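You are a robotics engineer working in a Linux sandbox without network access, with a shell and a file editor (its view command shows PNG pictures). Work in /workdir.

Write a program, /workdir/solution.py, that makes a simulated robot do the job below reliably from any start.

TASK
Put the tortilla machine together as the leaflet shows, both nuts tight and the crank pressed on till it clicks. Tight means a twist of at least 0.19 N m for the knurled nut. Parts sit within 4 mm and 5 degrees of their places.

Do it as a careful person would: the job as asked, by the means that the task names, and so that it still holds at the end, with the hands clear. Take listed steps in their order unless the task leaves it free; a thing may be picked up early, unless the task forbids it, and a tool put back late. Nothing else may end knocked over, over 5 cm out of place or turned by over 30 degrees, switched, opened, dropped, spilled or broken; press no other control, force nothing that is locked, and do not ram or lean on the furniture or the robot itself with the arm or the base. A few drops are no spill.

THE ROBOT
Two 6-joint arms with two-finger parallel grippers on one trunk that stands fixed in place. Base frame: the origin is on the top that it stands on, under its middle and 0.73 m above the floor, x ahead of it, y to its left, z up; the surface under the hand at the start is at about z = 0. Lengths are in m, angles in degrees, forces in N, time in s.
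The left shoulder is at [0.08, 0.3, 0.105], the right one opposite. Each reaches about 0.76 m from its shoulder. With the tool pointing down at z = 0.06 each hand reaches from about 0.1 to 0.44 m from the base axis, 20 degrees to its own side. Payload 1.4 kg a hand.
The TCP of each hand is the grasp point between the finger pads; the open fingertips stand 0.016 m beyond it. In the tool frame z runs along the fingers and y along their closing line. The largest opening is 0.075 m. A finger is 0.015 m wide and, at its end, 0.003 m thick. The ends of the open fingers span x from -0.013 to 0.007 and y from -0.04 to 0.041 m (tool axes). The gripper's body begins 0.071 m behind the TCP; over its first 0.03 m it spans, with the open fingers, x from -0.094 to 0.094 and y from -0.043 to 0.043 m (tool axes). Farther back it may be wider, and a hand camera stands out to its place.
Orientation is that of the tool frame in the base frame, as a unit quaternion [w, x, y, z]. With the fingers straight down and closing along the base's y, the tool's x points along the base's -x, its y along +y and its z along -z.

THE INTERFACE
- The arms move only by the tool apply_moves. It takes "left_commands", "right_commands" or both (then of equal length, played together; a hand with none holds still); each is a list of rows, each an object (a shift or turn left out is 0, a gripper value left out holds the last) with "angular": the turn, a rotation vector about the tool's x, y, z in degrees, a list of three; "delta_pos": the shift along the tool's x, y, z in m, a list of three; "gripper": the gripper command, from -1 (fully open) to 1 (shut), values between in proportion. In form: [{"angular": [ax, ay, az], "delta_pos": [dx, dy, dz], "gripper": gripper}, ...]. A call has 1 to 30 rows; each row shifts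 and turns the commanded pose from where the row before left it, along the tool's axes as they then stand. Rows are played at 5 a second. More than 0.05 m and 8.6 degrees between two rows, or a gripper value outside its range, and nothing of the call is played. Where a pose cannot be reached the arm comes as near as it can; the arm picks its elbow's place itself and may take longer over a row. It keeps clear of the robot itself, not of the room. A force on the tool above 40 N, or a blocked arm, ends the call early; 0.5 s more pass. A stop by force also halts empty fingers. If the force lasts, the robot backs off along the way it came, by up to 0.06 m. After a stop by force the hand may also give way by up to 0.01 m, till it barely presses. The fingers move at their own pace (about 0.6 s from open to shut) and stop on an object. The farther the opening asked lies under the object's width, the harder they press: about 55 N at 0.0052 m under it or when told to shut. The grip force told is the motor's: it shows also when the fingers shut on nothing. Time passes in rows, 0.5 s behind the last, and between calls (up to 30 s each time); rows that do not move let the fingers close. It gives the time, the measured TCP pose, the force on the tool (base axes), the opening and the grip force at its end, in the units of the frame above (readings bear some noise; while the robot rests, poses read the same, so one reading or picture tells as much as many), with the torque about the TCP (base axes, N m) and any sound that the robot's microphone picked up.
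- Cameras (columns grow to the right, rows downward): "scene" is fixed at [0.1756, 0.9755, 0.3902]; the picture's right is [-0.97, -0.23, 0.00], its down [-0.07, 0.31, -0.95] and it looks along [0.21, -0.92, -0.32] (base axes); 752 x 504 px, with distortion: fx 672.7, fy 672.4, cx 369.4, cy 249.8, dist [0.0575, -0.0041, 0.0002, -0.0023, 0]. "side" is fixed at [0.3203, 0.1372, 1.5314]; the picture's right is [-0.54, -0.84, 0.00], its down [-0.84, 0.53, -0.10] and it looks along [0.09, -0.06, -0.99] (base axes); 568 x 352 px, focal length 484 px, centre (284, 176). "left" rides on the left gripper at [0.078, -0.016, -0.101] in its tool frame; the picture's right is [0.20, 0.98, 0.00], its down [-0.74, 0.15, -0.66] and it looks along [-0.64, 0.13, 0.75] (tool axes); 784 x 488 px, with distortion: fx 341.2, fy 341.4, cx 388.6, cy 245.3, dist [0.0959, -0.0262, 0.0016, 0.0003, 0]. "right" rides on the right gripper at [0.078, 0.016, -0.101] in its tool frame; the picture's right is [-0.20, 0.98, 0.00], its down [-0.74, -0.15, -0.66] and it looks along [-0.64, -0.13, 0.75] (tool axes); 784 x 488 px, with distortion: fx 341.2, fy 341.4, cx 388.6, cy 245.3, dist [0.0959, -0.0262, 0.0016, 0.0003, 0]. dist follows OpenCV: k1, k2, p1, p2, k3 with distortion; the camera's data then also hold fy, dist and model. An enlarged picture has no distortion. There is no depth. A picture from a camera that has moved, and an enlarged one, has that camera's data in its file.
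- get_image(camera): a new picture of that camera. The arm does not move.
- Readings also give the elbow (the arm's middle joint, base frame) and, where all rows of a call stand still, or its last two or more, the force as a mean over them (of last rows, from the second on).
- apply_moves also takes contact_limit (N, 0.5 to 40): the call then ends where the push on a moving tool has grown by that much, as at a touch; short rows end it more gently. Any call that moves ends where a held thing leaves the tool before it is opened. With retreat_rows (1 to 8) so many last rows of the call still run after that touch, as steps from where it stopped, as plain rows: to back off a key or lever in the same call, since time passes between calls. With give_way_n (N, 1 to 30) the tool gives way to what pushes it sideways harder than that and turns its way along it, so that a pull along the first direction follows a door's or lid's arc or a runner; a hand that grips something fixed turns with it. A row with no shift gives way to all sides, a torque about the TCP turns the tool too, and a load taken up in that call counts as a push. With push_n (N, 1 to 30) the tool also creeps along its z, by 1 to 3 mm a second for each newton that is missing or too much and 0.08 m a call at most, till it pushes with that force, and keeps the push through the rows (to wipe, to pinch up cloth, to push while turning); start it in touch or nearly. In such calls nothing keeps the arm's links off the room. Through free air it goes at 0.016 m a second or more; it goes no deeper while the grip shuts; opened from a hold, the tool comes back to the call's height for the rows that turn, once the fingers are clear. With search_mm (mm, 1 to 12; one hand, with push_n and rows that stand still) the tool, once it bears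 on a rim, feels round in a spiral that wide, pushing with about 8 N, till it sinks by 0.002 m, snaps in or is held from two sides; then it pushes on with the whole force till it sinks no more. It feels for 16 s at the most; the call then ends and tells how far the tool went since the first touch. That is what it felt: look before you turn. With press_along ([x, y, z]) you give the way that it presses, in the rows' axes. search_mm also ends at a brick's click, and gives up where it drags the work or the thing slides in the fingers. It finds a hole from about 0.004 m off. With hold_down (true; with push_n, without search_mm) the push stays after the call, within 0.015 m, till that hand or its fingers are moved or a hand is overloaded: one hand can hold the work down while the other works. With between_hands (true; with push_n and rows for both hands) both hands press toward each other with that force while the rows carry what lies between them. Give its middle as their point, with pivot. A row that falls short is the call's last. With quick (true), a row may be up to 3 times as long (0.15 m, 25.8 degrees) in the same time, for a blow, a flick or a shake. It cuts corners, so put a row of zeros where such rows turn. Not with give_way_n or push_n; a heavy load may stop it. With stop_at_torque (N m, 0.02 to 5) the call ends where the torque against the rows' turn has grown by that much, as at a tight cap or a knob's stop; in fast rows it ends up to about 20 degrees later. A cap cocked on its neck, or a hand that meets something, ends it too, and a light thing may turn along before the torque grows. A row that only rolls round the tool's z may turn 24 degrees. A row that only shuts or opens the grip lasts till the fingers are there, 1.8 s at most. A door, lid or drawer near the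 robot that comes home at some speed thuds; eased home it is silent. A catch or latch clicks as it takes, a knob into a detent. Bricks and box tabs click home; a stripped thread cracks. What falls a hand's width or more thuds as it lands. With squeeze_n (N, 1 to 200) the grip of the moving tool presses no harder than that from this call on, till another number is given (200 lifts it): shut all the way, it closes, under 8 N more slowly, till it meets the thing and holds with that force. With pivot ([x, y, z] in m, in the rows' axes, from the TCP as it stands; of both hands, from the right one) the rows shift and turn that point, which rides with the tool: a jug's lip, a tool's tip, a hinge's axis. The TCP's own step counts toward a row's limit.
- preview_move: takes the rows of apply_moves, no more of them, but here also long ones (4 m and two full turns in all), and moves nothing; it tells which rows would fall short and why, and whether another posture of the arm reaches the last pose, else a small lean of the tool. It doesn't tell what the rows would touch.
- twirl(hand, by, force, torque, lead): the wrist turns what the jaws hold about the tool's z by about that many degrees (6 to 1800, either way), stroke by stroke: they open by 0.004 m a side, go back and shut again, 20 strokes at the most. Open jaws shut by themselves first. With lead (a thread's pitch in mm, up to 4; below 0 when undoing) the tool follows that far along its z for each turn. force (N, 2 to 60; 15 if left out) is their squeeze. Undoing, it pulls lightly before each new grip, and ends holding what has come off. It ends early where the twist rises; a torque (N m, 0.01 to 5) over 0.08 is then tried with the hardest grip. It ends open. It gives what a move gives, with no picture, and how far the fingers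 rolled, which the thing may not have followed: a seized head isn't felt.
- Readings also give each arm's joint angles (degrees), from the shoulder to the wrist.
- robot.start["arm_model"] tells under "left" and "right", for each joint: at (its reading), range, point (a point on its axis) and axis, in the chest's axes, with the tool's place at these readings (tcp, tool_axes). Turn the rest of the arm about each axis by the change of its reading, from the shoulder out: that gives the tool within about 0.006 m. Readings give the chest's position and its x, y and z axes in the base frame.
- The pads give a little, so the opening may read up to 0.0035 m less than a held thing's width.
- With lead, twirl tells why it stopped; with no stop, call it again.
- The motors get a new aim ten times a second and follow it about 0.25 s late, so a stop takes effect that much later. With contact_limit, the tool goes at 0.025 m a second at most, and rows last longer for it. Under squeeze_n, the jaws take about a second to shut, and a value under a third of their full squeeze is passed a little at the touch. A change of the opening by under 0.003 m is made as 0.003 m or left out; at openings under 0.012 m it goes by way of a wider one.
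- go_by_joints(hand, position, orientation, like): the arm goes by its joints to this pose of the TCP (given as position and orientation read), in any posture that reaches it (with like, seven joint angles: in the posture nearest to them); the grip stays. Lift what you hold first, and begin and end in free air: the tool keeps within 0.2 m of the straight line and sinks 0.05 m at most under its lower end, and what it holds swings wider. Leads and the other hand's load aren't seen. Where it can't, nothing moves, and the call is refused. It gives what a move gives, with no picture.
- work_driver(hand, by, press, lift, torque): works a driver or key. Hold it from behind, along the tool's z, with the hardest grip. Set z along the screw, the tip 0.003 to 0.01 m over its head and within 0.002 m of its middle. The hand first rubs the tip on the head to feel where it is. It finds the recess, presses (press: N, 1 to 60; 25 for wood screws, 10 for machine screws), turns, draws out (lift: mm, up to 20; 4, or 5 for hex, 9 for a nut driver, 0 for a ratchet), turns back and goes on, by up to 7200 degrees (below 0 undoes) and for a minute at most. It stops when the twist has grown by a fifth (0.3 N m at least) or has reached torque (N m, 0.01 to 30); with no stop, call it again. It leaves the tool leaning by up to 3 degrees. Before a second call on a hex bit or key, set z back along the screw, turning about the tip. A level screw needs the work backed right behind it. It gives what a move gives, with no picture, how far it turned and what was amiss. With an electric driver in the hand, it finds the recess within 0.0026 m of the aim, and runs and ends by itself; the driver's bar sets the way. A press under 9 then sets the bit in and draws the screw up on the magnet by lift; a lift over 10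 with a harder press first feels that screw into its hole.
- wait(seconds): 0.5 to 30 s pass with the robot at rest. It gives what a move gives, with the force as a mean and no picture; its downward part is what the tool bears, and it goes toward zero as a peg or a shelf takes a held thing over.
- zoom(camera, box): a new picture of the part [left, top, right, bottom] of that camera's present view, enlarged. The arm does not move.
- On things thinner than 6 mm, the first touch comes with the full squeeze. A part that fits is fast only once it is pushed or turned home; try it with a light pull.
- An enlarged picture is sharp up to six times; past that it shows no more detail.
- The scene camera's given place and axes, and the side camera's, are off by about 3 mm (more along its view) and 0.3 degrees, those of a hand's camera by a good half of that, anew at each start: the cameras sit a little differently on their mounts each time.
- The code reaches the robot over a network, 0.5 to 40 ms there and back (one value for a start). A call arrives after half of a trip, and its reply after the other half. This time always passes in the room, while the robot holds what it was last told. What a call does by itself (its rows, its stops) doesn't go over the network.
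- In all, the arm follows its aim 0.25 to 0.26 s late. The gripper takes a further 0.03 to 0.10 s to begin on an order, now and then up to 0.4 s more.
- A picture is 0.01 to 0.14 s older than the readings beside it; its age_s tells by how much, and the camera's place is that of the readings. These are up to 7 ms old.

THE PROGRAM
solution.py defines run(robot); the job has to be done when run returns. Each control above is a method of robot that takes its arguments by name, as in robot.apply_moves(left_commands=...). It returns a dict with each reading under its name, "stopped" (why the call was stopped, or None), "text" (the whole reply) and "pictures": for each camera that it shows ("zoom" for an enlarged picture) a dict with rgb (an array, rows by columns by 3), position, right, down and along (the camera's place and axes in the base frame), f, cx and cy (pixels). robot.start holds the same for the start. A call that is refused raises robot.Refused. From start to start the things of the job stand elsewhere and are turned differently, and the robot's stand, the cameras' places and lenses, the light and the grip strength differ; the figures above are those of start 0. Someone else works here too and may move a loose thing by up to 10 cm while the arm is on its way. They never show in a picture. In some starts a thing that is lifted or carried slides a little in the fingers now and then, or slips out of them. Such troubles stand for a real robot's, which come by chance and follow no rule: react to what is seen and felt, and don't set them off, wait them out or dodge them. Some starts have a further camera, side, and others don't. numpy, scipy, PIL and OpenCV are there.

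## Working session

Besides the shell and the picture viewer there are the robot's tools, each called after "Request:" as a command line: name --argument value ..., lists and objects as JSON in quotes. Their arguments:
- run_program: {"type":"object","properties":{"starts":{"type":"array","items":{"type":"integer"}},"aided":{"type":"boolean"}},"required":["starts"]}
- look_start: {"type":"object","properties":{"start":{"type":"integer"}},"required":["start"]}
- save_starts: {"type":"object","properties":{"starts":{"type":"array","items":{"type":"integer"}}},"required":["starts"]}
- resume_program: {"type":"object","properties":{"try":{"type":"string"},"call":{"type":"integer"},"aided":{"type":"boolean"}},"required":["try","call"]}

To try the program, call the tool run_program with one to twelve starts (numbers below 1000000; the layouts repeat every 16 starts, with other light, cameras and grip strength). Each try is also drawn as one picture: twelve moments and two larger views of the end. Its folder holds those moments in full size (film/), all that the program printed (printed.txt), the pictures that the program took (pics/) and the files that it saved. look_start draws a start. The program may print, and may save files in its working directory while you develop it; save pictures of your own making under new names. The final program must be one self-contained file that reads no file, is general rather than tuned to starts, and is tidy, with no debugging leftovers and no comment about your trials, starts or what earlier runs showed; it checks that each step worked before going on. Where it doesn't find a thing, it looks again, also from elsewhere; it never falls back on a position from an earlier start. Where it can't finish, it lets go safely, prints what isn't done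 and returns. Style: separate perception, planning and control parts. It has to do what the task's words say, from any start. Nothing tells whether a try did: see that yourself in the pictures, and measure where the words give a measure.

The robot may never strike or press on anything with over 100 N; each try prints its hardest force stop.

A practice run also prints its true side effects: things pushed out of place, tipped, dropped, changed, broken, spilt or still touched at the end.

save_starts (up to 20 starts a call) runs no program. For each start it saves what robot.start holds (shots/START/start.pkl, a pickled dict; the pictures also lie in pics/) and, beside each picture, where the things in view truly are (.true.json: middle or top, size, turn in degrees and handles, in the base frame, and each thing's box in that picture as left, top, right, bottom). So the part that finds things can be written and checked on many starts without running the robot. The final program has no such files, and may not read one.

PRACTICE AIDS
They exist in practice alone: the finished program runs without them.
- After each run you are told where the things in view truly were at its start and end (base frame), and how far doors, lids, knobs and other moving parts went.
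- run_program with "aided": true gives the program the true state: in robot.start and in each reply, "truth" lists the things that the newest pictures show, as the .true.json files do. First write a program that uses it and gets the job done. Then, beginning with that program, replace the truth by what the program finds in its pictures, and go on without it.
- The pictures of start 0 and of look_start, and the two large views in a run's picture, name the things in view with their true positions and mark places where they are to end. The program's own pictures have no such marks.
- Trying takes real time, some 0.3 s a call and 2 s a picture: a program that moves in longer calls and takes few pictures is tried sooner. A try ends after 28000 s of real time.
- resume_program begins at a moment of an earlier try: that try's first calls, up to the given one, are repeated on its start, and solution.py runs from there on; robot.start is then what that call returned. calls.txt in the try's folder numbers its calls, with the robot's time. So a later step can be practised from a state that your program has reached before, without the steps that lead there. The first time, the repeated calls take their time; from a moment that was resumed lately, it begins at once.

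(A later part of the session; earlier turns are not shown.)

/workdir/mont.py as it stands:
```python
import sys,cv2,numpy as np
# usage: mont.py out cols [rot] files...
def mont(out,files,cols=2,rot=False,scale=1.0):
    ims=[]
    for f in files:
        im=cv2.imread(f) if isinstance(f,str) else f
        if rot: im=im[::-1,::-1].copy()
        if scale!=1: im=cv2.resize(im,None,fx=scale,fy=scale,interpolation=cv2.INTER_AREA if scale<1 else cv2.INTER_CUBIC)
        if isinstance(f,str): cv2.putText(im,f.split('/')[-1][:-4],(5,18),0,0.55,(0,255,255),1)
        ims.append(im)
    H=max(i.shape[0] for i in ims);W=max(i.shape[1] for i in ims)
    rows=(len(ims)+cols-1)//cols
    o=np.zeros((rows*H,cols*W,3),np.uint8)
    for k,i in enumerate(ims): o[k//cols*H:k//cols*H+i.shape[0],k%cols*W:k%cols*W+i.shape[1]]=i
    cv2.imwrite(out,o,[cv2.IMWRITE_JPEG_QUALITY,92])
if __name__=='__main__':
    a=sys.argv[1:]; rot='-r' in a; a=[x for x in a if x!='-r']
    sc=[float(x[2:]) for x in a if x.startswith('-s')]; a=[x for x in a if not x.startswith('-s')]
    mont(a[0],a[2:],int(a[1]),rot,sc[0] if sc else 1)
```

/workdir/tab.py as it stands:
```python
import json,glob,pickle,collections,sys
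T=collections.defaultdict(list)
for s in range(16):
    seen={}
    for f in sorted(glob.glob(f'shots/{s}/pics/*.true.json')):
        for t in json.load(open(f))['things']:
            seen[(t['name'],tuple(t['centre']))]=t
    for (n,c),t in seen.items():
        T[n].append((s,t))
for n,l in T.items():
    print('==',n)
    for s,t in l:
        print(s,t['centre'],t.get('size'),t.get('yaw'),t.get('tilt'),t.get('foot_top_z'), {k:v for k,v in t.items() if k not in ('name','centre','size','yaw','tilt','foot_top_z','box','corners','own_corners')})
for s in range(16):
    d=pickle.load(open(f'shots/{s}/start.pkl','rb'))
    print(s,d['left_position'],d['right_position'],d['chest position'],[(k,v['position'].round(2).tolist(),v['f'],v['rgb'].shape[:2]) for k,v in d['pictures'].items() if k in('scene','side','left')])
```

View /workdir/v/a.jpg

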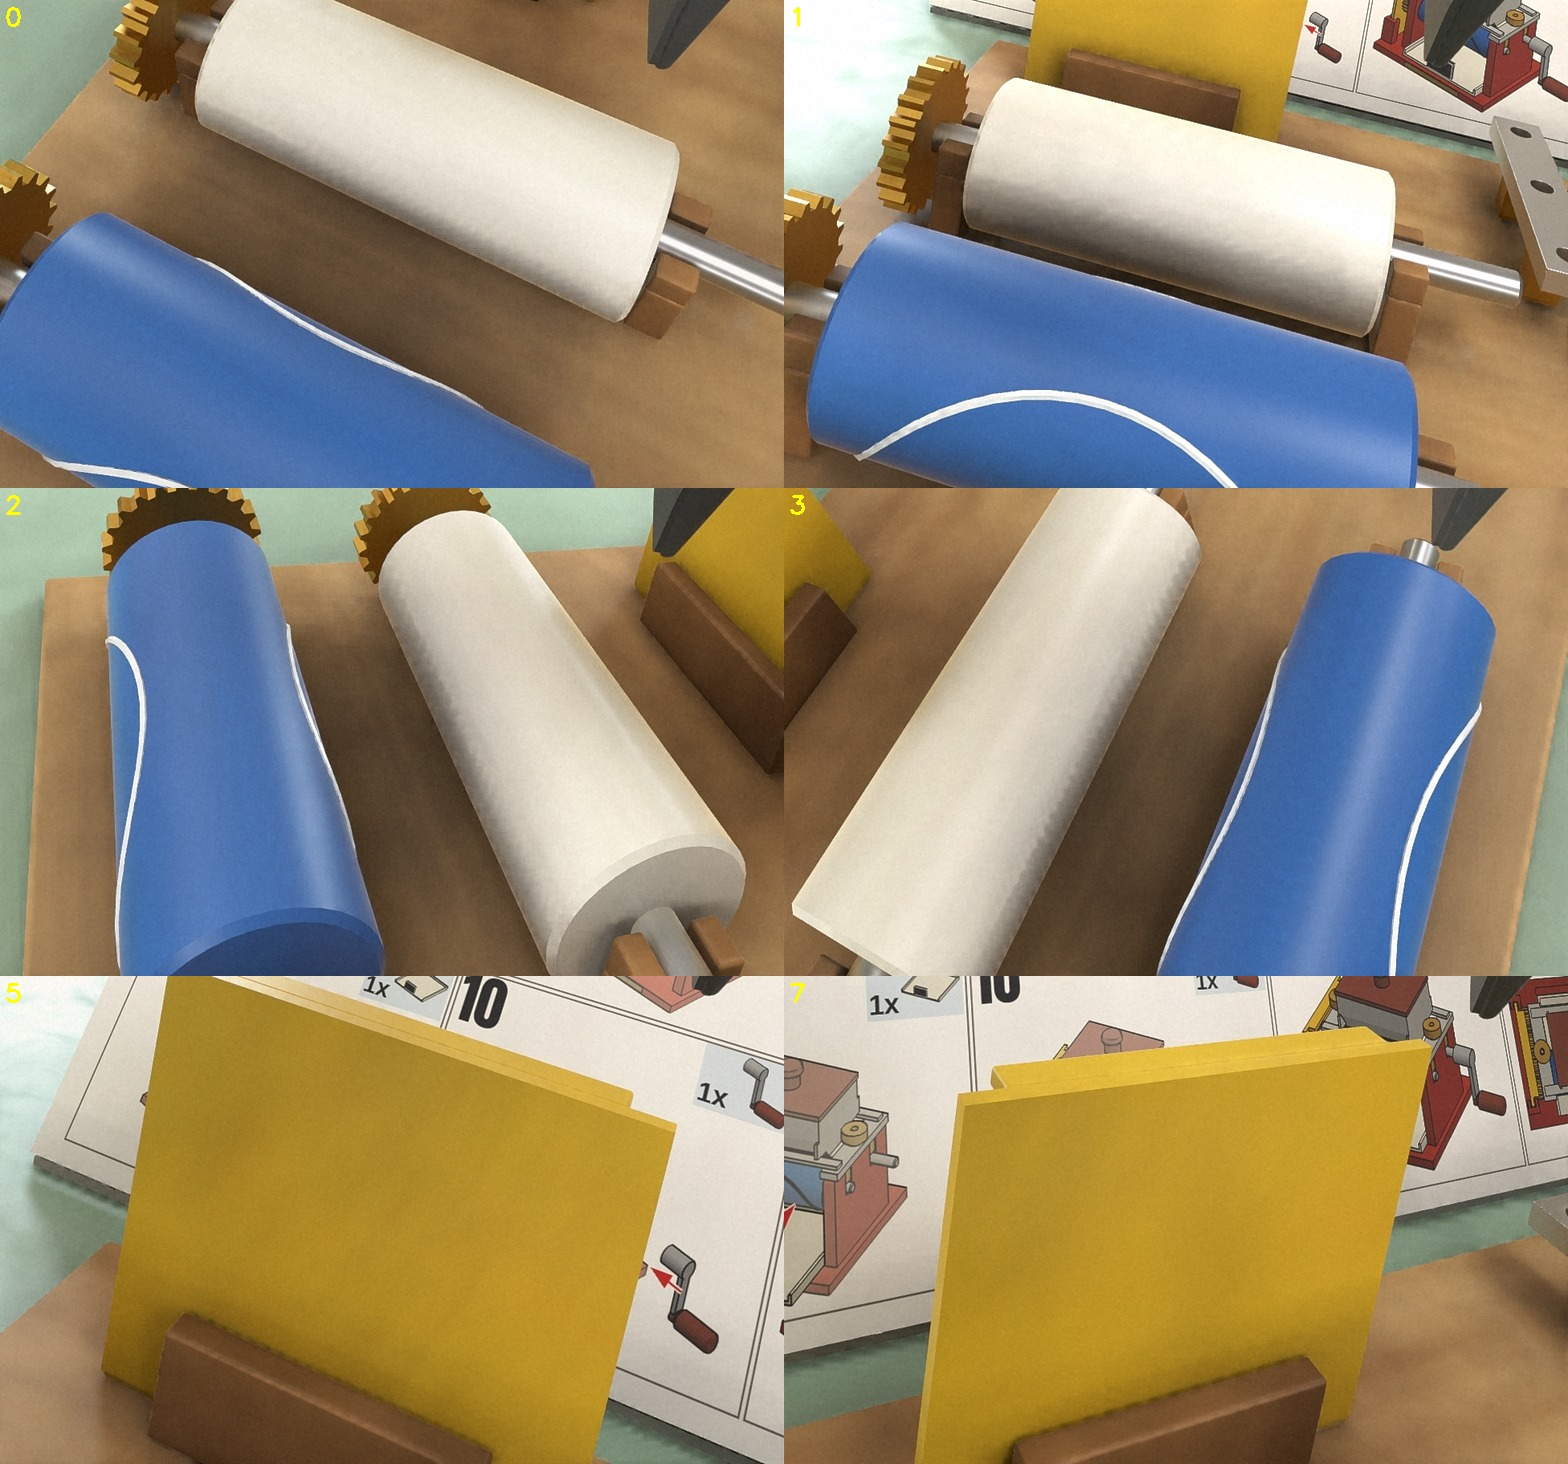

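View /workdir/v/b.jpg

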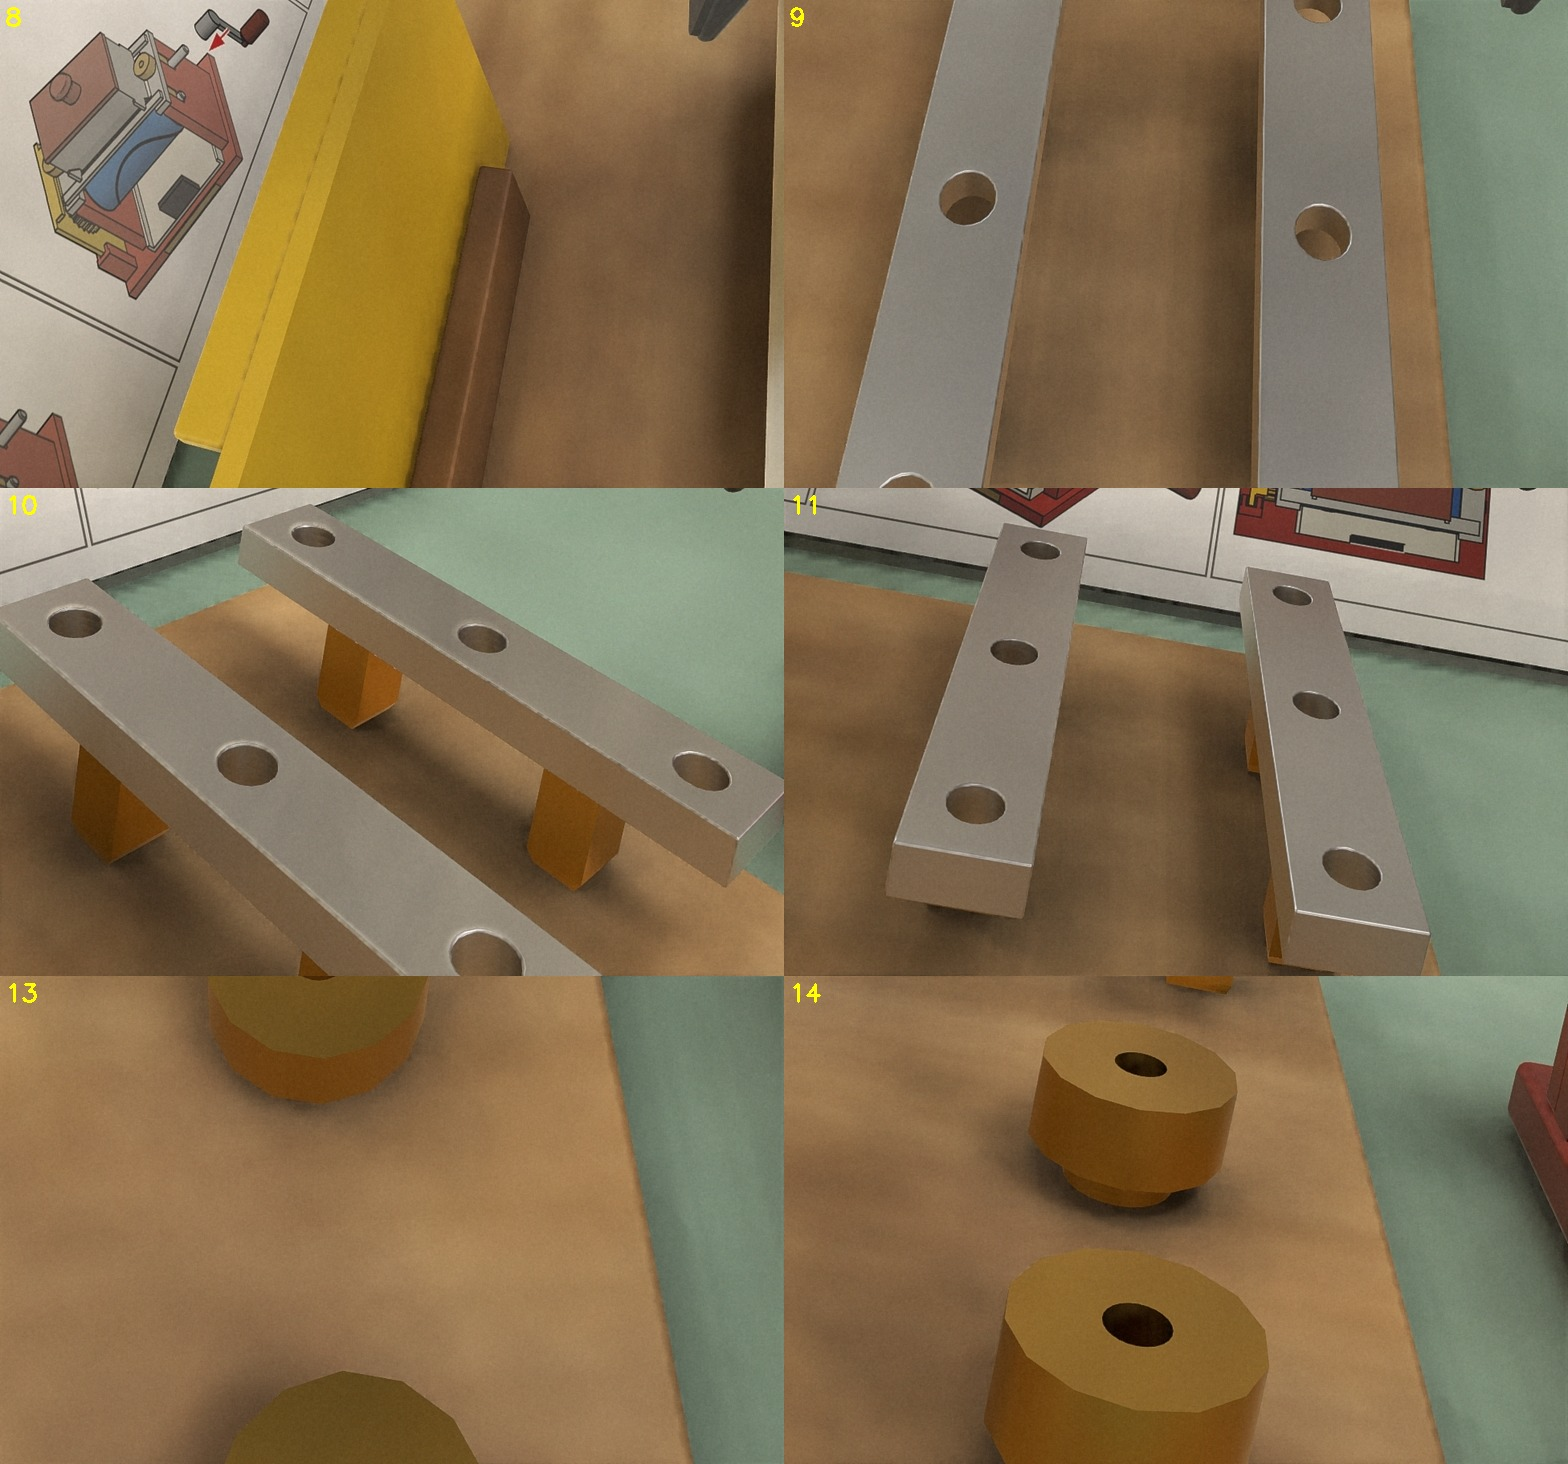

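View /workdir/v/c.jpg

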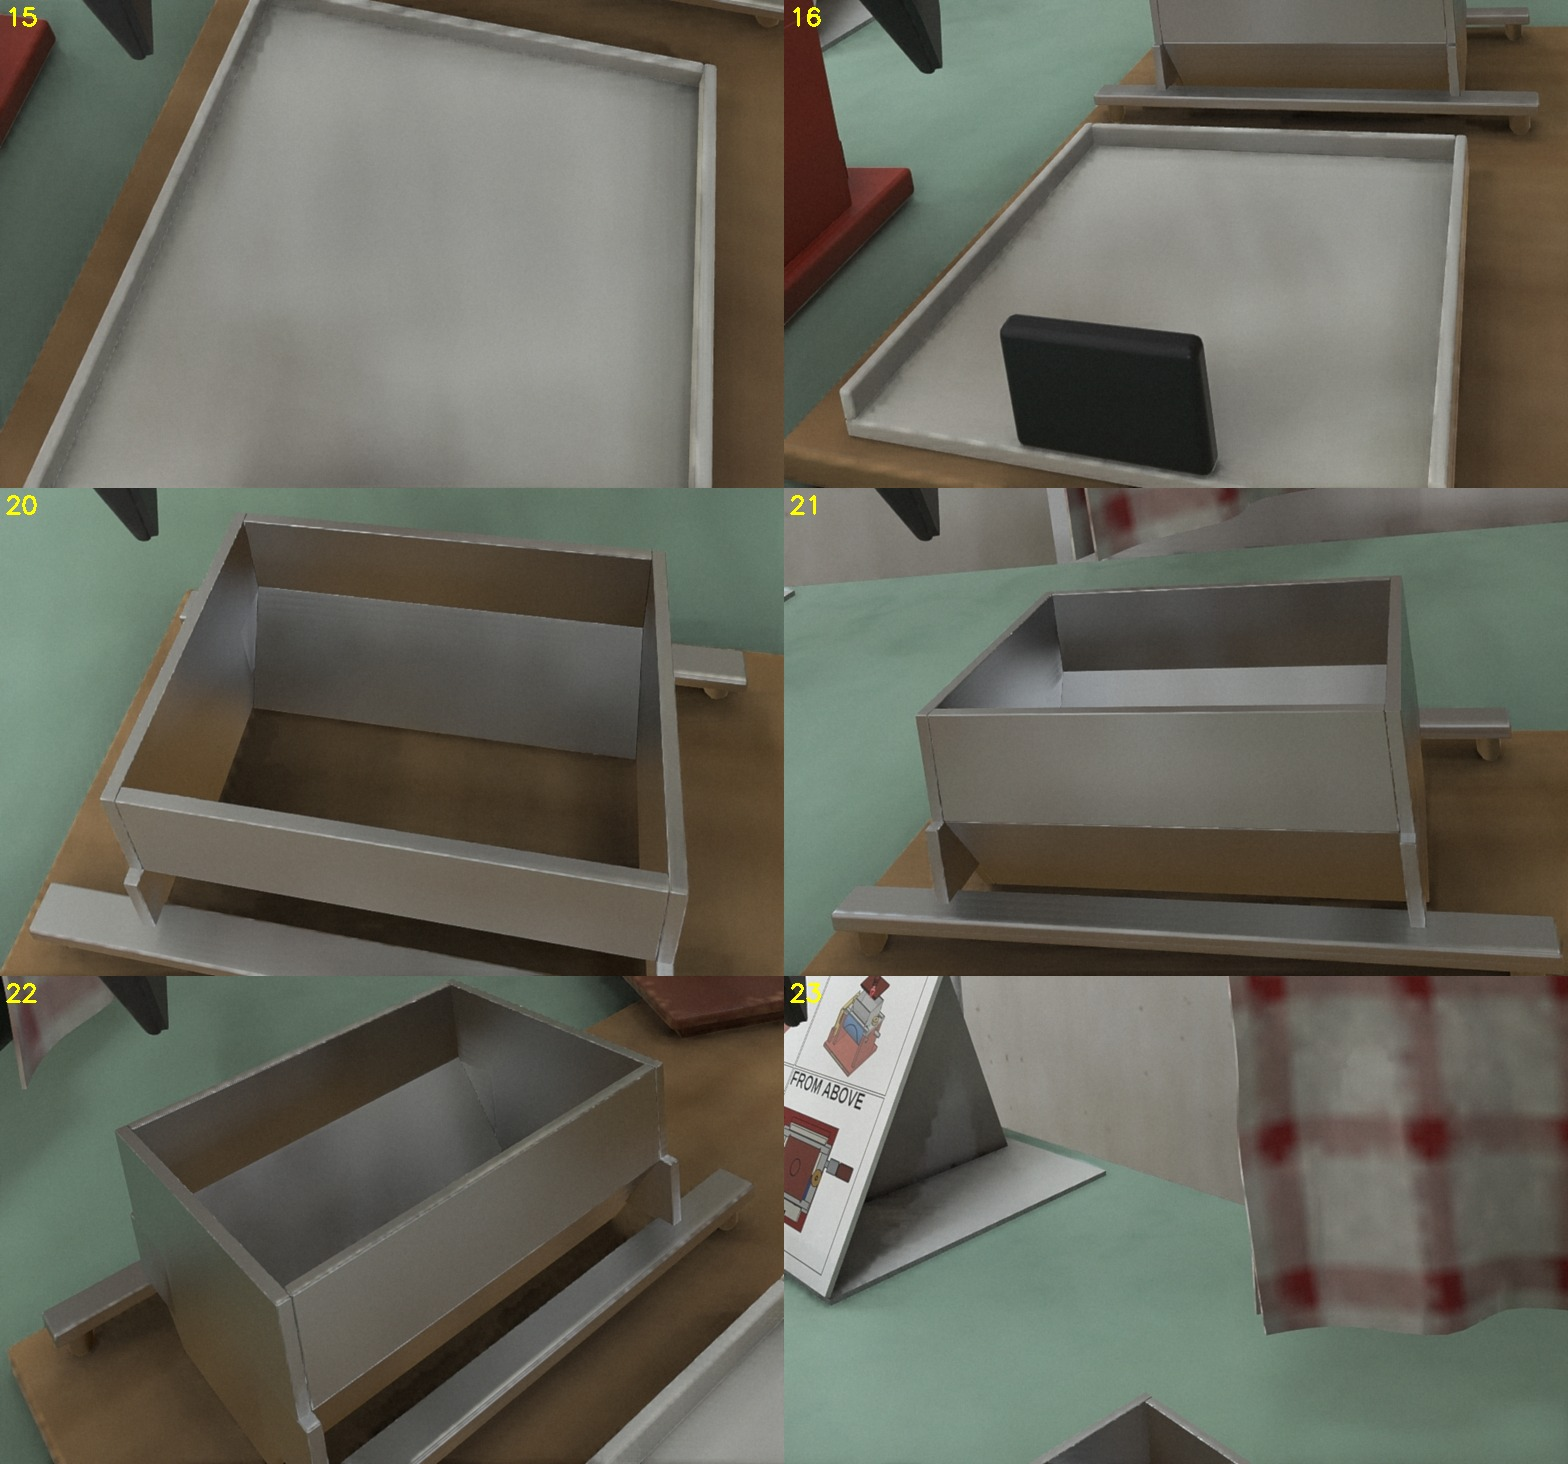

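View /workdir/v/d.jpg

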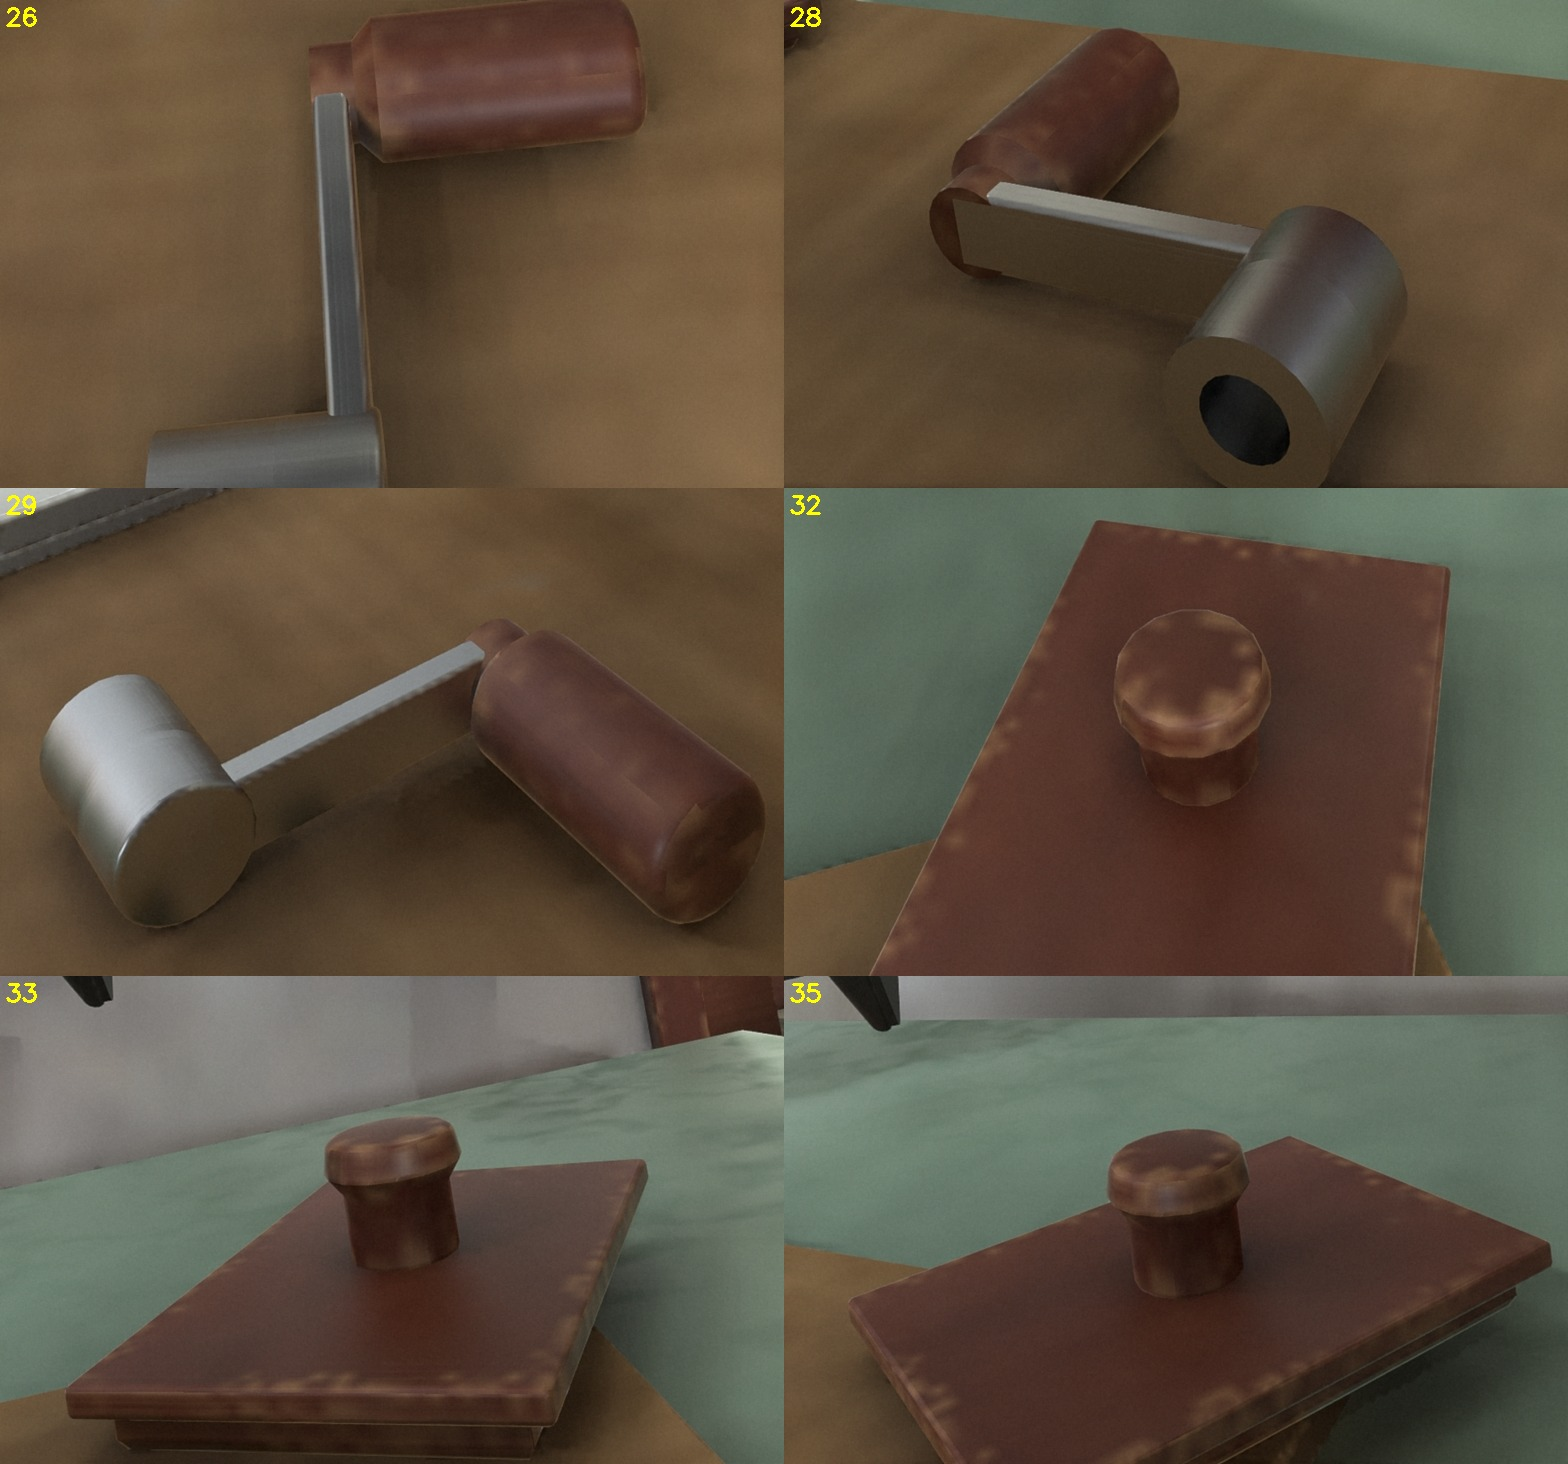

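```bash
mkdir -p /workdir/src; cd /workdir
cat > src/a_geom.py <<'E'
"""Assembles the tortilla machine.

The arms' readings are some millimetres and degrees off, so every grasp and every
fit is steered by the hand cameras: solid models of the parts and of the frame are
matched to the edges in the pictures, and the hand is moved by what is left over.
"""
import itertools

import cv2
import numpy as np
from scipy.spatial import ConvexHull
from scipy.spatial.transform import Rotation

MM = 0.001
HANDS = ("left", "right")
EX, EY, EZ = np.eye(3)


# =============================================================================
# Geometry: poses and solids
# =============================================================================

def unit(v):
    v = np.asarray(v, float)
    return v / (np.linalg.norm(v, axis=-1, keepdims=True) + 1e-12)


def pose(position=(0, 0, 0), rotation=None):
    out = np.eye(4)
    out[:3, 3] = position
    if rotation is not None:
        out[:3, :3] = rotation
    return out


def shift(x=0.0, y=0.0, z=0.0):
    return pose((x, y, z))


def turn(x=0.0, y=0.0, z=0.0):
    """The pose that turns by a rotation vector given in degrees."""
    return pose(rotation=cv2.Rodrigues(np.radians([x, y, z]))[0])


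def inverse(t):
    return pose(-t[:3, :3].T @ t[:3, 3], t[:3, :3].T)


def carry(t, points):
    return np.asarray(points) @ t[:3, :3].T + t[:3, 3]


def from_twist(twist):
    """Pose from three shifts (m) and a rotation vector (rad)."""
    return pose(twist[:3], cv2.Rodrigues(np.array(twist[3:], float))[0])


def to_twist(t):
    return np.r_[t[:3, 3], Rotation.from_matrix(t[:3, :3]).as_rotvec()]


def gap(a, b):
    """Distance (m) and angle (degrees) between two poses."""
    twist = to_twist(inverse(a) @ b)
    return np.linalg.norm(twist[:3]), np.degrees(np.linalg.norm(twist[3:]))


def blend(a, b, share):
    out = a @ from_twist(np.r_[0, 0, 0, to_twist(inverse(a) @ b)[3:] * share])
    out[:3, 3] = a[:3, 3] + share * (b[:3, 3] - a[:3, 3])
    return out


def heading(t):
    return np.degrees(np.arctan2(t[1, 0], t[0, 0]))


def spread(*sigmas):
    """Covariance of a twist from three lengths (mm) and three angles (degrees)."""
    return np.diag(np.r_[np.array(sigmas[:3]) * MM, np.radians(sigmas[3:])] ** 2)


def adjoint(t):
    """Maps a twist in the axes of t to the same motion in the outer axes."""
    rot, (x, y, z) = t[:3, :3], t[:3, 3]
    out = np.zeros((6, 6))
    out[:3, :3] = out[3:, 3:] = rot
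    out[:3, 3:] = np.array([[0, -z, y], [z, 0, -x], [-y, x, 0]]) @ rot
    return out


class Solid:
    """A convex solid, given by its corners in millimetres."""

    def __init__(self, corners, tone=None, outline=True):
        self.corners = np.asarray(corners, float) * MM
        self.tone = tone
        self.outline = outline
        hull = ConvexHull(self.corners)
        _, first, face = np.unique(np.round(hull.equations * [1, 1, 1, 10], 4) + 0.0, axis=0,
                                   return_index=True, return_inverse=True)
        self.planes = hull.equations[first]
        self.edges = [(*np.delete(hull.simplices[i], k), face[i], face[j])
                      for i, near in enumerate(hull.neighbors) for k, j in enumerate(near)
                      if i < j and hull.equations[i, :3] @ hull.equations[j, :3] < 0.9999]


def box(xs, ys, zs, *tone, **options):
    return Solid(list(itertools.product(xs, ys, zs)), *tone, **options)


def tapered(layers, *tone, **options):
    """The hull of level rectangles, each given as (xs, ys, z)."""
    return Solid([(x, y, z) for xs, ys, z in layers for x in xs for y in ys], *tone, **options)


def circle(axis, centre, radius, level, sides):
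    angles = np.arange(sides) * 2 * np.pi / sides
    flat = np.c_[np.cos(angles), np.sin(angles)] * radius + centre
    return np.insert(flat, axis, level, axis=1)


def turned(axis, profile, *tone, centre=(0, 0), sides=24, **options):
    """A solid of revolution; its profile lists (level along the axis, radius)."""
    return Solid(np.vstack([circle(axis, centre, r, level, sides) for level, r in profile]), *tone, **options)


class Shape:
    """Solids and the rims of their holes, with points sampled along all edges."""

    CREASE = np.cos(np.radians(28))

    def __init__(self, solids, holes=(), spacing=2.5 * MM):
        self.solids = solids
        self.planes = np.vstack([s.planes for s in solids])
        self.starts = np.cumsum([0] + [len(s.planes) for s in solids[:-1]])
        self.corners = np.vstack([s.corners for s in solids])
        self.centre = (self.corners.min(0) + self.corners.max(0)) / 2
        self.radius = np.linalg.norm(self.corners - self.centre, axis=1).max()
        ends, normals, owner, nodes = [], [], [], []
        for k, solid in enumerate(solids):
            base = sum(map(len, nodes))
            nodes.append(solid.corners)
            for i, j, f, g in solid.edges if solid.outline else ():
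                ends.append((base + i, base + j))
                normals.append(solid.planes[[f, g], :3])
                owner.append(k)
        for axis, centre, radius, level, facing in holes:
            base = sum(map(len, nodes))
            nodes.append(circle(axis, centre, radius, level, 24) * MM)
            for i in range(24):
                ends.append((base + i, base + (i + 1) % 24))
                normals.append(np.eye(3)[[axis, axis]] * facing)
                owner.append(-1)
        self.nodes = np.vstack(nodes)
        self._sample(np.array(ends, int).reshape(-1, 2), np.array(normals).reshape(-1, 2, 3),
                     np.array(owner, int), spacing)

    def _sample(self, ends, normals, owner, spacing):
        length = np.linalg.norm(self.nodes[ends[:, 1]] - self.nodes[ends[:, 0]], axis=1)
        count = np.maximum(np.round(length / spacing), 1).astype(int)
        edge = np.repeat(np.arange(len(ends)), count)
        share = (np.arange(len(edge)) - np.repeat(np.cumsum(count) - count, count) + 0.5) / count[edge]
        a, b = self.nodes[ends[edge, 0]], self.nodes[ends[edge, 1]]
        points = a + share[:, None] * (b - a)
        n1, n2 = normals[edge, 0], normals[edge, 1]
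        cosine = np.sum(n1 * n2, axis=1, keepdims=True)
        past1, past2 = unit(n2 - cosine * n1), unit(n1 - cosine * n2)
        probe = 0.15 * MM
        beside1 = self.depth(points + probe * (past1 - 0.3 * n1)) > 0
        beside2 = self.depth(points + probe * (past2 - 0.3 * n2)) > 0
        outside = self.depth(points + probe * unit(n1 + n2)) > 0
        hole = owner[edge] < 0
        crease = cosine[:, 0] < self.CREASE
        free = ~outside & ~(crease & (beside1 | beside2))
        nook = crease & outside & (beside1 ^ beside2)
        keep = hole | free | nook
        self.points, self.along = points[keep], unit(b - a)[keep]
        self.normal1, self.normal2 = n1[keep], n2[keep]
        self.sharp, self.nook = (crease | hole)[keep], (nook & ~hole)[keep]
        self.owner, self.edge = owner[edge][keep], edge[keep]
        self.ends, self.share = ends[edge][keep], share[keep]
        self.length = (length / count)[edge][keep]

    def depth(self, points):
        """How deep points lie inside the shape; outside, about minus their distance."""
        heights = points @ self.planes[:, :3].T + self.planes[:, 3]
        return -np.maximum.reduceat(heights, self.starts, axis=1).min(axis=1)

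    def hides(self, eye, points, grow=-0.12 * MM):
        """Which points the shape hides from the eye, all in its own axes."""
        rays = points - eye
        reach = np.clip(rays @ (self.centre - eye) / np.sum(rays * rays, axis=1), 0, 1)
        near = np.linalg.norm(eye + reach[:, None] * rays - self.centre, axis=1) < self.radius + abs(grow)
        hidden = np.zeros(len(points), bool)
        if near.any():
            rate = rays[near] @ self.planes[:, :3].T
            rate[np.abs(rate) < 1e-12] = 1e-12
            meet = (grow - self.planes[:, 3] - self.planes[:, :3] @ eye) / rate
            enter = np.maximum.reduceat(np.where(rate < 0, meet, 0.0), self.starts, axis=1)
            leave = np.minimum.reduceat(np.where(rate > 0, meet, 1.0), self.starts, axis=1)
            hidden[near] = (np.maximum(enter, 0.0) < np.minimum(leave, 1.0)).any(axis=1)
        return hidden
E
cat > dv.py <<'E'
"""dev vision helpers (model measuring)"""
import sys,pickle,json
exec(open('/workdir/src/a_geom.py').read())
np.set_printoptions(precision=3,suppress=True,linewidth=170)
class View:
    def __init__(s,pic):
        rgb=pic['rgb']; s.h,s.w=rgb.shape[:2]
        s.K=np.array([[pic['f'],0,pic['cx']-.5],[0,pic.get('fy',pic['f']),pic['cy']-.5],[0,0,1]])
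        if 'dist' in pic:
            m=cv2.initUndistortRectifyMap(s.K,np.array(pic['dist'],float),None,s.K,(s.w,s.h),cv2.CV_32FC1)
            rgb=cv2.remap(rgb,m[0],m[1],cv2.INTER_CUBIC)
            s.valid=(m[0]>2)&(m[0]<s.w-3)&(m[1]>2)&(m[1]<s.h-3)
        else:
            s.valid=np.zeros((s.h,s.w),bool); s.valid[3:-3,3:-3]=True
        s.rgb=rgb
        lab=cv2.cvtColor(rgb.astype(np.float32)/255,cv2.COLOR_RGB2Lab)
        s.lab=cv2.GaussianBlur(lab,(0,0),0.7)
        R=np.c_[pic['right'],pic['down'],pic['along']]; u,_,vt=np.linalg.svd(R)
        s.read=pose(pic['position'],u@vt)
    def px(s,P):
        z=np.maximum(P[:,2:],1e-3)
        return P[:,:2]/z*[s.K[0,0],s.K[1,1]]+s.K[:2,2]
    def inside(s,uv):
        i=np.round(uv).astype(int); ok=(i[:,0]>=0)&(i[:,0]<s.w)&(i[:,1]>=0)&(i[:,1]<s.h)
        ok[ok]=s.valid[i[ok,1],i[ok,0]]; return ok
def visible(view,shape,T,others=()):
    eye=inverse(T)[:3,3]; d=eye-shape.points
    f1=np.sum(d*shape.normal1,1)>0; f2=np.sum(d*shape.normal2,1)>0
    idx=np.flatnonzero(np.where(shape.sharp,f1|f2,f1^f2))
    P=carry(T,shape.points[idx]); ok=(P[:,2]>0.02)&view.inside(view.px(P)); idx=idx[ok]
    idx=idx[~shape.hides(eye,shape.points[idx])]
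    for sh,To,grow in others:
        M=inverse(To); idx=idx[~sh.hides(M[:3,3],carry(M@T,shape.points[idx]),grow)]
    return idx
def measure(view,shape,T,idx,L):
    P=carry(T,shape.points[idx]); uv=view.px(P)
    t=unit(view.px(P+1e-4*shape.along[idx]@T[:3,:3].T)-uv); n=np.c_[-t[:,1],t[:,0]]
    s=np.arange(-L-1,L+2)
    acc=0
    for o in (-1.5,0,1.5):
        g=(uv[:,None]+o*t[:,None]+s[None,:,None]*n[:,None]).astype(np.float32)
        acc=acc+cv2.remap(view.lab,g[...,0],g[...,1],cv2.INTER_LINEAR,borderMode=cv2.BORDER_REPLICATE)/3
    E=np.linalg.norm(acc[:,2:]-acc[:,:-2],axis=2)/2
    f=view.K[0,0]; z=P[:,2]
    G=np.c_[n*f/z[:,None],-f*np.sum(n*P[:,:2],1)/z**2]@T[:3,:3]
    return E,G,uv,n
def peaks(E,thr=0.8):
    L=(E.shape[1]-1)//2
    a,b,c=E[:,:-2],E[:,1:-1],E[:,2:]
    pk=(b>a)&(b>=c)&(b>thr)
    off=np.arange(-L+1,L)+0.5*(a-c)/np.minimum(a-2*b+c,-1e-6)*pk
    return off,np.where(pk,np.minimum(b/3,1.5)**1.5,0)
def assign(off,st,pred,sig):
    w=st*np.exp(-0.5*((off-pred[:,None])/sig)**2); W=w.sum(1)
    k=w.argmax(1); tgt=off[np.arange(len(k)),k] if sig<1.6 else (w*off).sum(1)/(W+1e-9)
    return tgt,W/(W+0.15)
def fit(view,shape,T,cov,Ls=(24,12,6,4),others=(),rng=np.random.default_rng(0),search=True):
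    T0=T.copy(); info=np.linalg.inv(cov)
    for it,L in enumerate(Ls):
        idx=visible(view,shape,T,others)
        if len(idx)<10: return T,0
        E,G,uv,n=measure(view,shape,T,idx,L); J=np.c_[G,np.cross(shape.points[idx],G)]
        d0=to_twist(inverse(T0)@T); d=np.zeros(6)
        if search and L>8:
            S=np.minimum(E/3,1); S=S-S.mean(1,keepdims=True)
            C=np.linalg.inv(info+J.T@J/len(J)/(L/4)**2); sub=np.arange(0,len(J),max(1,len(J)//300))
            for r in range(6):
                Sb=cv2.GaussianBlur(S,(0,1),max(0.7,L/10*0.7**r),sigmaY=0.01)
                D=rng.multivariate_normal(d,C,1500); D[0]=d
                k=np.round(D@J[sub].T).astype(int)+L; sc=np.where((k>=0)&(k<=2*L),Sb[sub,np.clip(k,0,2*L)],0).mean(1)
                o=np.argsort(-sc)[:40]; d=D[o[0]]; C=np.cov((D[o]).T)*0.8+C*0.05
        off,st=peaks(E)
        for sig in np.geomspace(max(L/6,1.5),max(L/12,0.8),6):
            tgt,w=assign(off,st,J@d,sig); w=w/(sig*sig*4)
            d=np.linalg.solve(J.T@(J*w[:,None])+info,J.T@(w*tgt)-info@d0)
        T=T@from_twist(d)
    tgt,w=assign(off,st,J@d,1.0)
    return T,w.mean()
def draw(view,items,scale=1,others=(),rot=True,crop=None):
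    im=cv2.resize(view.rgb[:,:,::-1],None,fx=scale,fy=scale,interpolation=cv2.INTER_CUBIC)
    for shape,T in items:
        idx=visible(view,shape,T,others); uv=(view.px(carry(T,shape.points[idx]))+.5)*scale-.5
        for p in uv: cv2.circle(im,(int(p[0]*8),int(p[1]*8)),8,(255,255,0),-1,cv2.LINE_AA,3)
    return im[::-1,::-1].copy() if rot else im
def bundle(make,par,free,views,Ts,others=None,Ls=(8,5,3,3),pcov=None,psig=3.0):
    """joint fit of model parameters (mm) and one pose per view"""
    par=dict(par); p0=dict(par); Ts=list(Ts); others=others or [()]*len(views)
    for L in Ls:
        sh=make(par); dP=[]
        for k in free:
            q=dict(par); q[k]+=0.02; dn=(make(q).nodes-sh.nodes)/0.02
            dP.append(dn[sh.ends[:,0]]*(1-sh.share[:,None])+dn[sh.ends[:,1]]*sh.share[:,None])
        dP=np.array(dP); nf=len(free); N=nf+6*len(views); data=[]
        for v,T,o in zip(views,Ts,others):
            idx=visible(v,sh,T,o)
            if len(idx)<5: data.append(None); continue
            E,G,uv,n=measure(v,sh,T,idx,L)
            data.append((np.c_[np.einsum('knj,nj->nk',dP[:,idx],G),G,np.cross(sh.points[idx],G)],peaks(E)))
        x=np.zeros(N)
        for sig in np.geomspace(max(L/2.5,1.2),max(L/6,0.8),6):
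            H=np.zeros((N,N));g=np.zeros(N);q=[]
            H[:nf,:nf]+=np.eye(nf)/psig**2; g[:nf]+=np.array([p0[k]-par[k] for k in free])/psig**2
            for i,dt in enumerate(data):
                ii=np.r_[0:nf,nf+6*i:nf+6*i+6]; H[np.ix_(ii[nf:],ii[nf:])]+=np.linalg.inv(spread(5,5,5,2,2,2) if pcov is None else pcov)
                if dt is None: q.append(0); continue
                J,(off,st)=dt; tgt,w=assign(off,st,J@x[ii],sig); q.append(w.mean()); w=w/(sig*sig)
                H[np.ix_(ii,ii)]+=J.T@(J*w[:,None]); g[ii]+=J.T@(w*tgt)
            x=np.linalg.solve(H,g)
        for j,k in enumerate(free): par[k]+=x[j]
        Ts=[T@from_twist(x[nf+6*i:nf+6*i+6]) for i,T in enumerate(Ts)]
    sd=np.sqrt(np.diag(np.linalg.inv(H)))
    print(' '.join(f"{k}={par[k]:.2f}({sd[j]:.2f})" for j,k in enumerate(free))); print('q',np.round(q,2))
    return par,Ts
from mont import mont
E
cat > m_frame.py <<'E'
from dv import *
def frame(p):
    g=type('P',(),p); c=g.c
    S=[box((-g.bx,g.bx),(g.by0,g.by1),(0,g.bz))]
    for s in (-1,1):
        y0,y1=sorted((s*g.wi,s*g.wo))
        S.append(box((-g.wx,g.wx),(y0,y1),(g.bz,g.sz)))
        for x0,x1 in ((-g.wx,-g.s1),(-g.s0,g.s0),(g.s1,g.wx)):
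            S.append(tapered([((x0,x1),(y0,y1),g.sz),((x0,x1),(y0,y1),g.wz-g.cz),((x0+c,x1-c),(y0+c,y1-c),g.wz)]))
        S.append(turned(2,[(g.wz,g.sr),(g.tz-1,g.sr),(g.tz,g.sr-0.8)],centre=(0,s*(g.wi+g.wo)/2)))
        S.append(box(sorted((s*g.px1,s*g.px2)),(g.py0,g.py3),(g.bz,g.pz)))
        S.append(box(sorted((s*g.px0,s*g.px1)),(g.py0,g.py1),(g.bz,g.pz)))
        S.append(box(sorted((s*g.px0,s*g.px1)),(g.py2,g.py3),(g.bz,g.pz)))
    S.append(box((g.kx0,g.kx1),(-g.ky,g.ky),(g.bz,g.kz)))
    return Shape(S)
par=dict(bx=75,by0=-79,by1=105,bz=10,wi=61,wo=73,wx=52,sz=76,s0=18,s1=30,wz=103,c=2,cz=2,sr=3,tz=123,px0=47,px1=54,px2=59,py0=88,py1=92,py2=97,py3=101,pz=50,kx0=62,kx1=68,ky=50,kz=22)
if __name__=='__main__':
    P=pickle.load(open('runs/007_start8/pics.pkl','rb'))
    V=[View(p[2]) for p in P]; W=shift(0.325,0.032,0); sh=frame(par)
    Ts=[];ims=[]
    for v in V:
        T0=inverse(v.read)@W; A=adjoint(inverse(T0))
        T,q=fit(v,sh,T0,A@spread(10,10,10,4,4,4)@A.T,Ls=(40,24,12,6)); Ts.append(T); print(q,gap(inverse(T),inverse(T0)))
        ims.append(draw(v,[(sh,T)])[150:,150:650])
    pickle.dump(Ts,open('v/fr_Ts.pkl','wb'))
    mont('v/a.jpg',ims[:12],3)
E
time python3 m_frame.py
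```

```text
0.6159021884713988 (np.float64(0.012661381647743813), np.float64(3.5997300997611714))
0.6367108442764937 (np.float64(0.012478439080624284), np.float64(3.1516584243167904))
0.6386719050729969 (np.float64(0.010107164768386892), np.float64(3.17168345602001))
0.6432511711860857 (np.float64(0.01222625931815326), np.float64(3.2090629658478287))
0.7148789853473589 (np.float64(0.011681030966484748), np.float64(2.7438119087321877))
0.6687725617236658 (np.float64(0.014881669197676474), np.float64(3.268717964297934))
0.6576247050656479 (np.float64(0.006297217592241041), np.float64(3.216163338630464))
0.6337304577475541 (np.float64(0.010450352339565854), np.float64(3.0900104601298057))
0.6463763482254113 (np.float64(0.010664767688149817), np.float64(3.0703155136772184))
0.6591934640563252 (np.float64(0.012215723702639321), np.float64(3.375526083465683))
0.6432460754965607 (np.float64(0.012791849068745885), np.float64(3.24669815733236))
0.6387166201628159 (np.float64(0.0077937644635817085), np.float64(2.5369055162249534))
0.6379335506529125 (np.float64(0.00790033680165695), np.float64(2.2369775794572515))
0.6425344116164099 (np.float64(0.00934033736682254), np.float64(2.298648614729602))
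0.648126691667471 (np.float64(0.0054400908604401894), np.float64(2.878189071939447))
0.6474343405103491 (np.float64(0.009323152766024422), np.float64(2.8765856543480908))
0.6026633047204479 (np.float64(0.015358076489179674), np.float64(3.410893649651999))
0.6215110992468126 (np.float64(0.0062230686014494545), np.float64(2.958649115633473))
0.6315569829956957 (np.float64(0.006258217019180016), np.float64(2.799472653919857))
0.6915907959030904 (np.float64(0.008455874005140262), np.float64(2.07367676315558))
real	0m3.485s
user	0m5.925s
sys	0m0.377s
```

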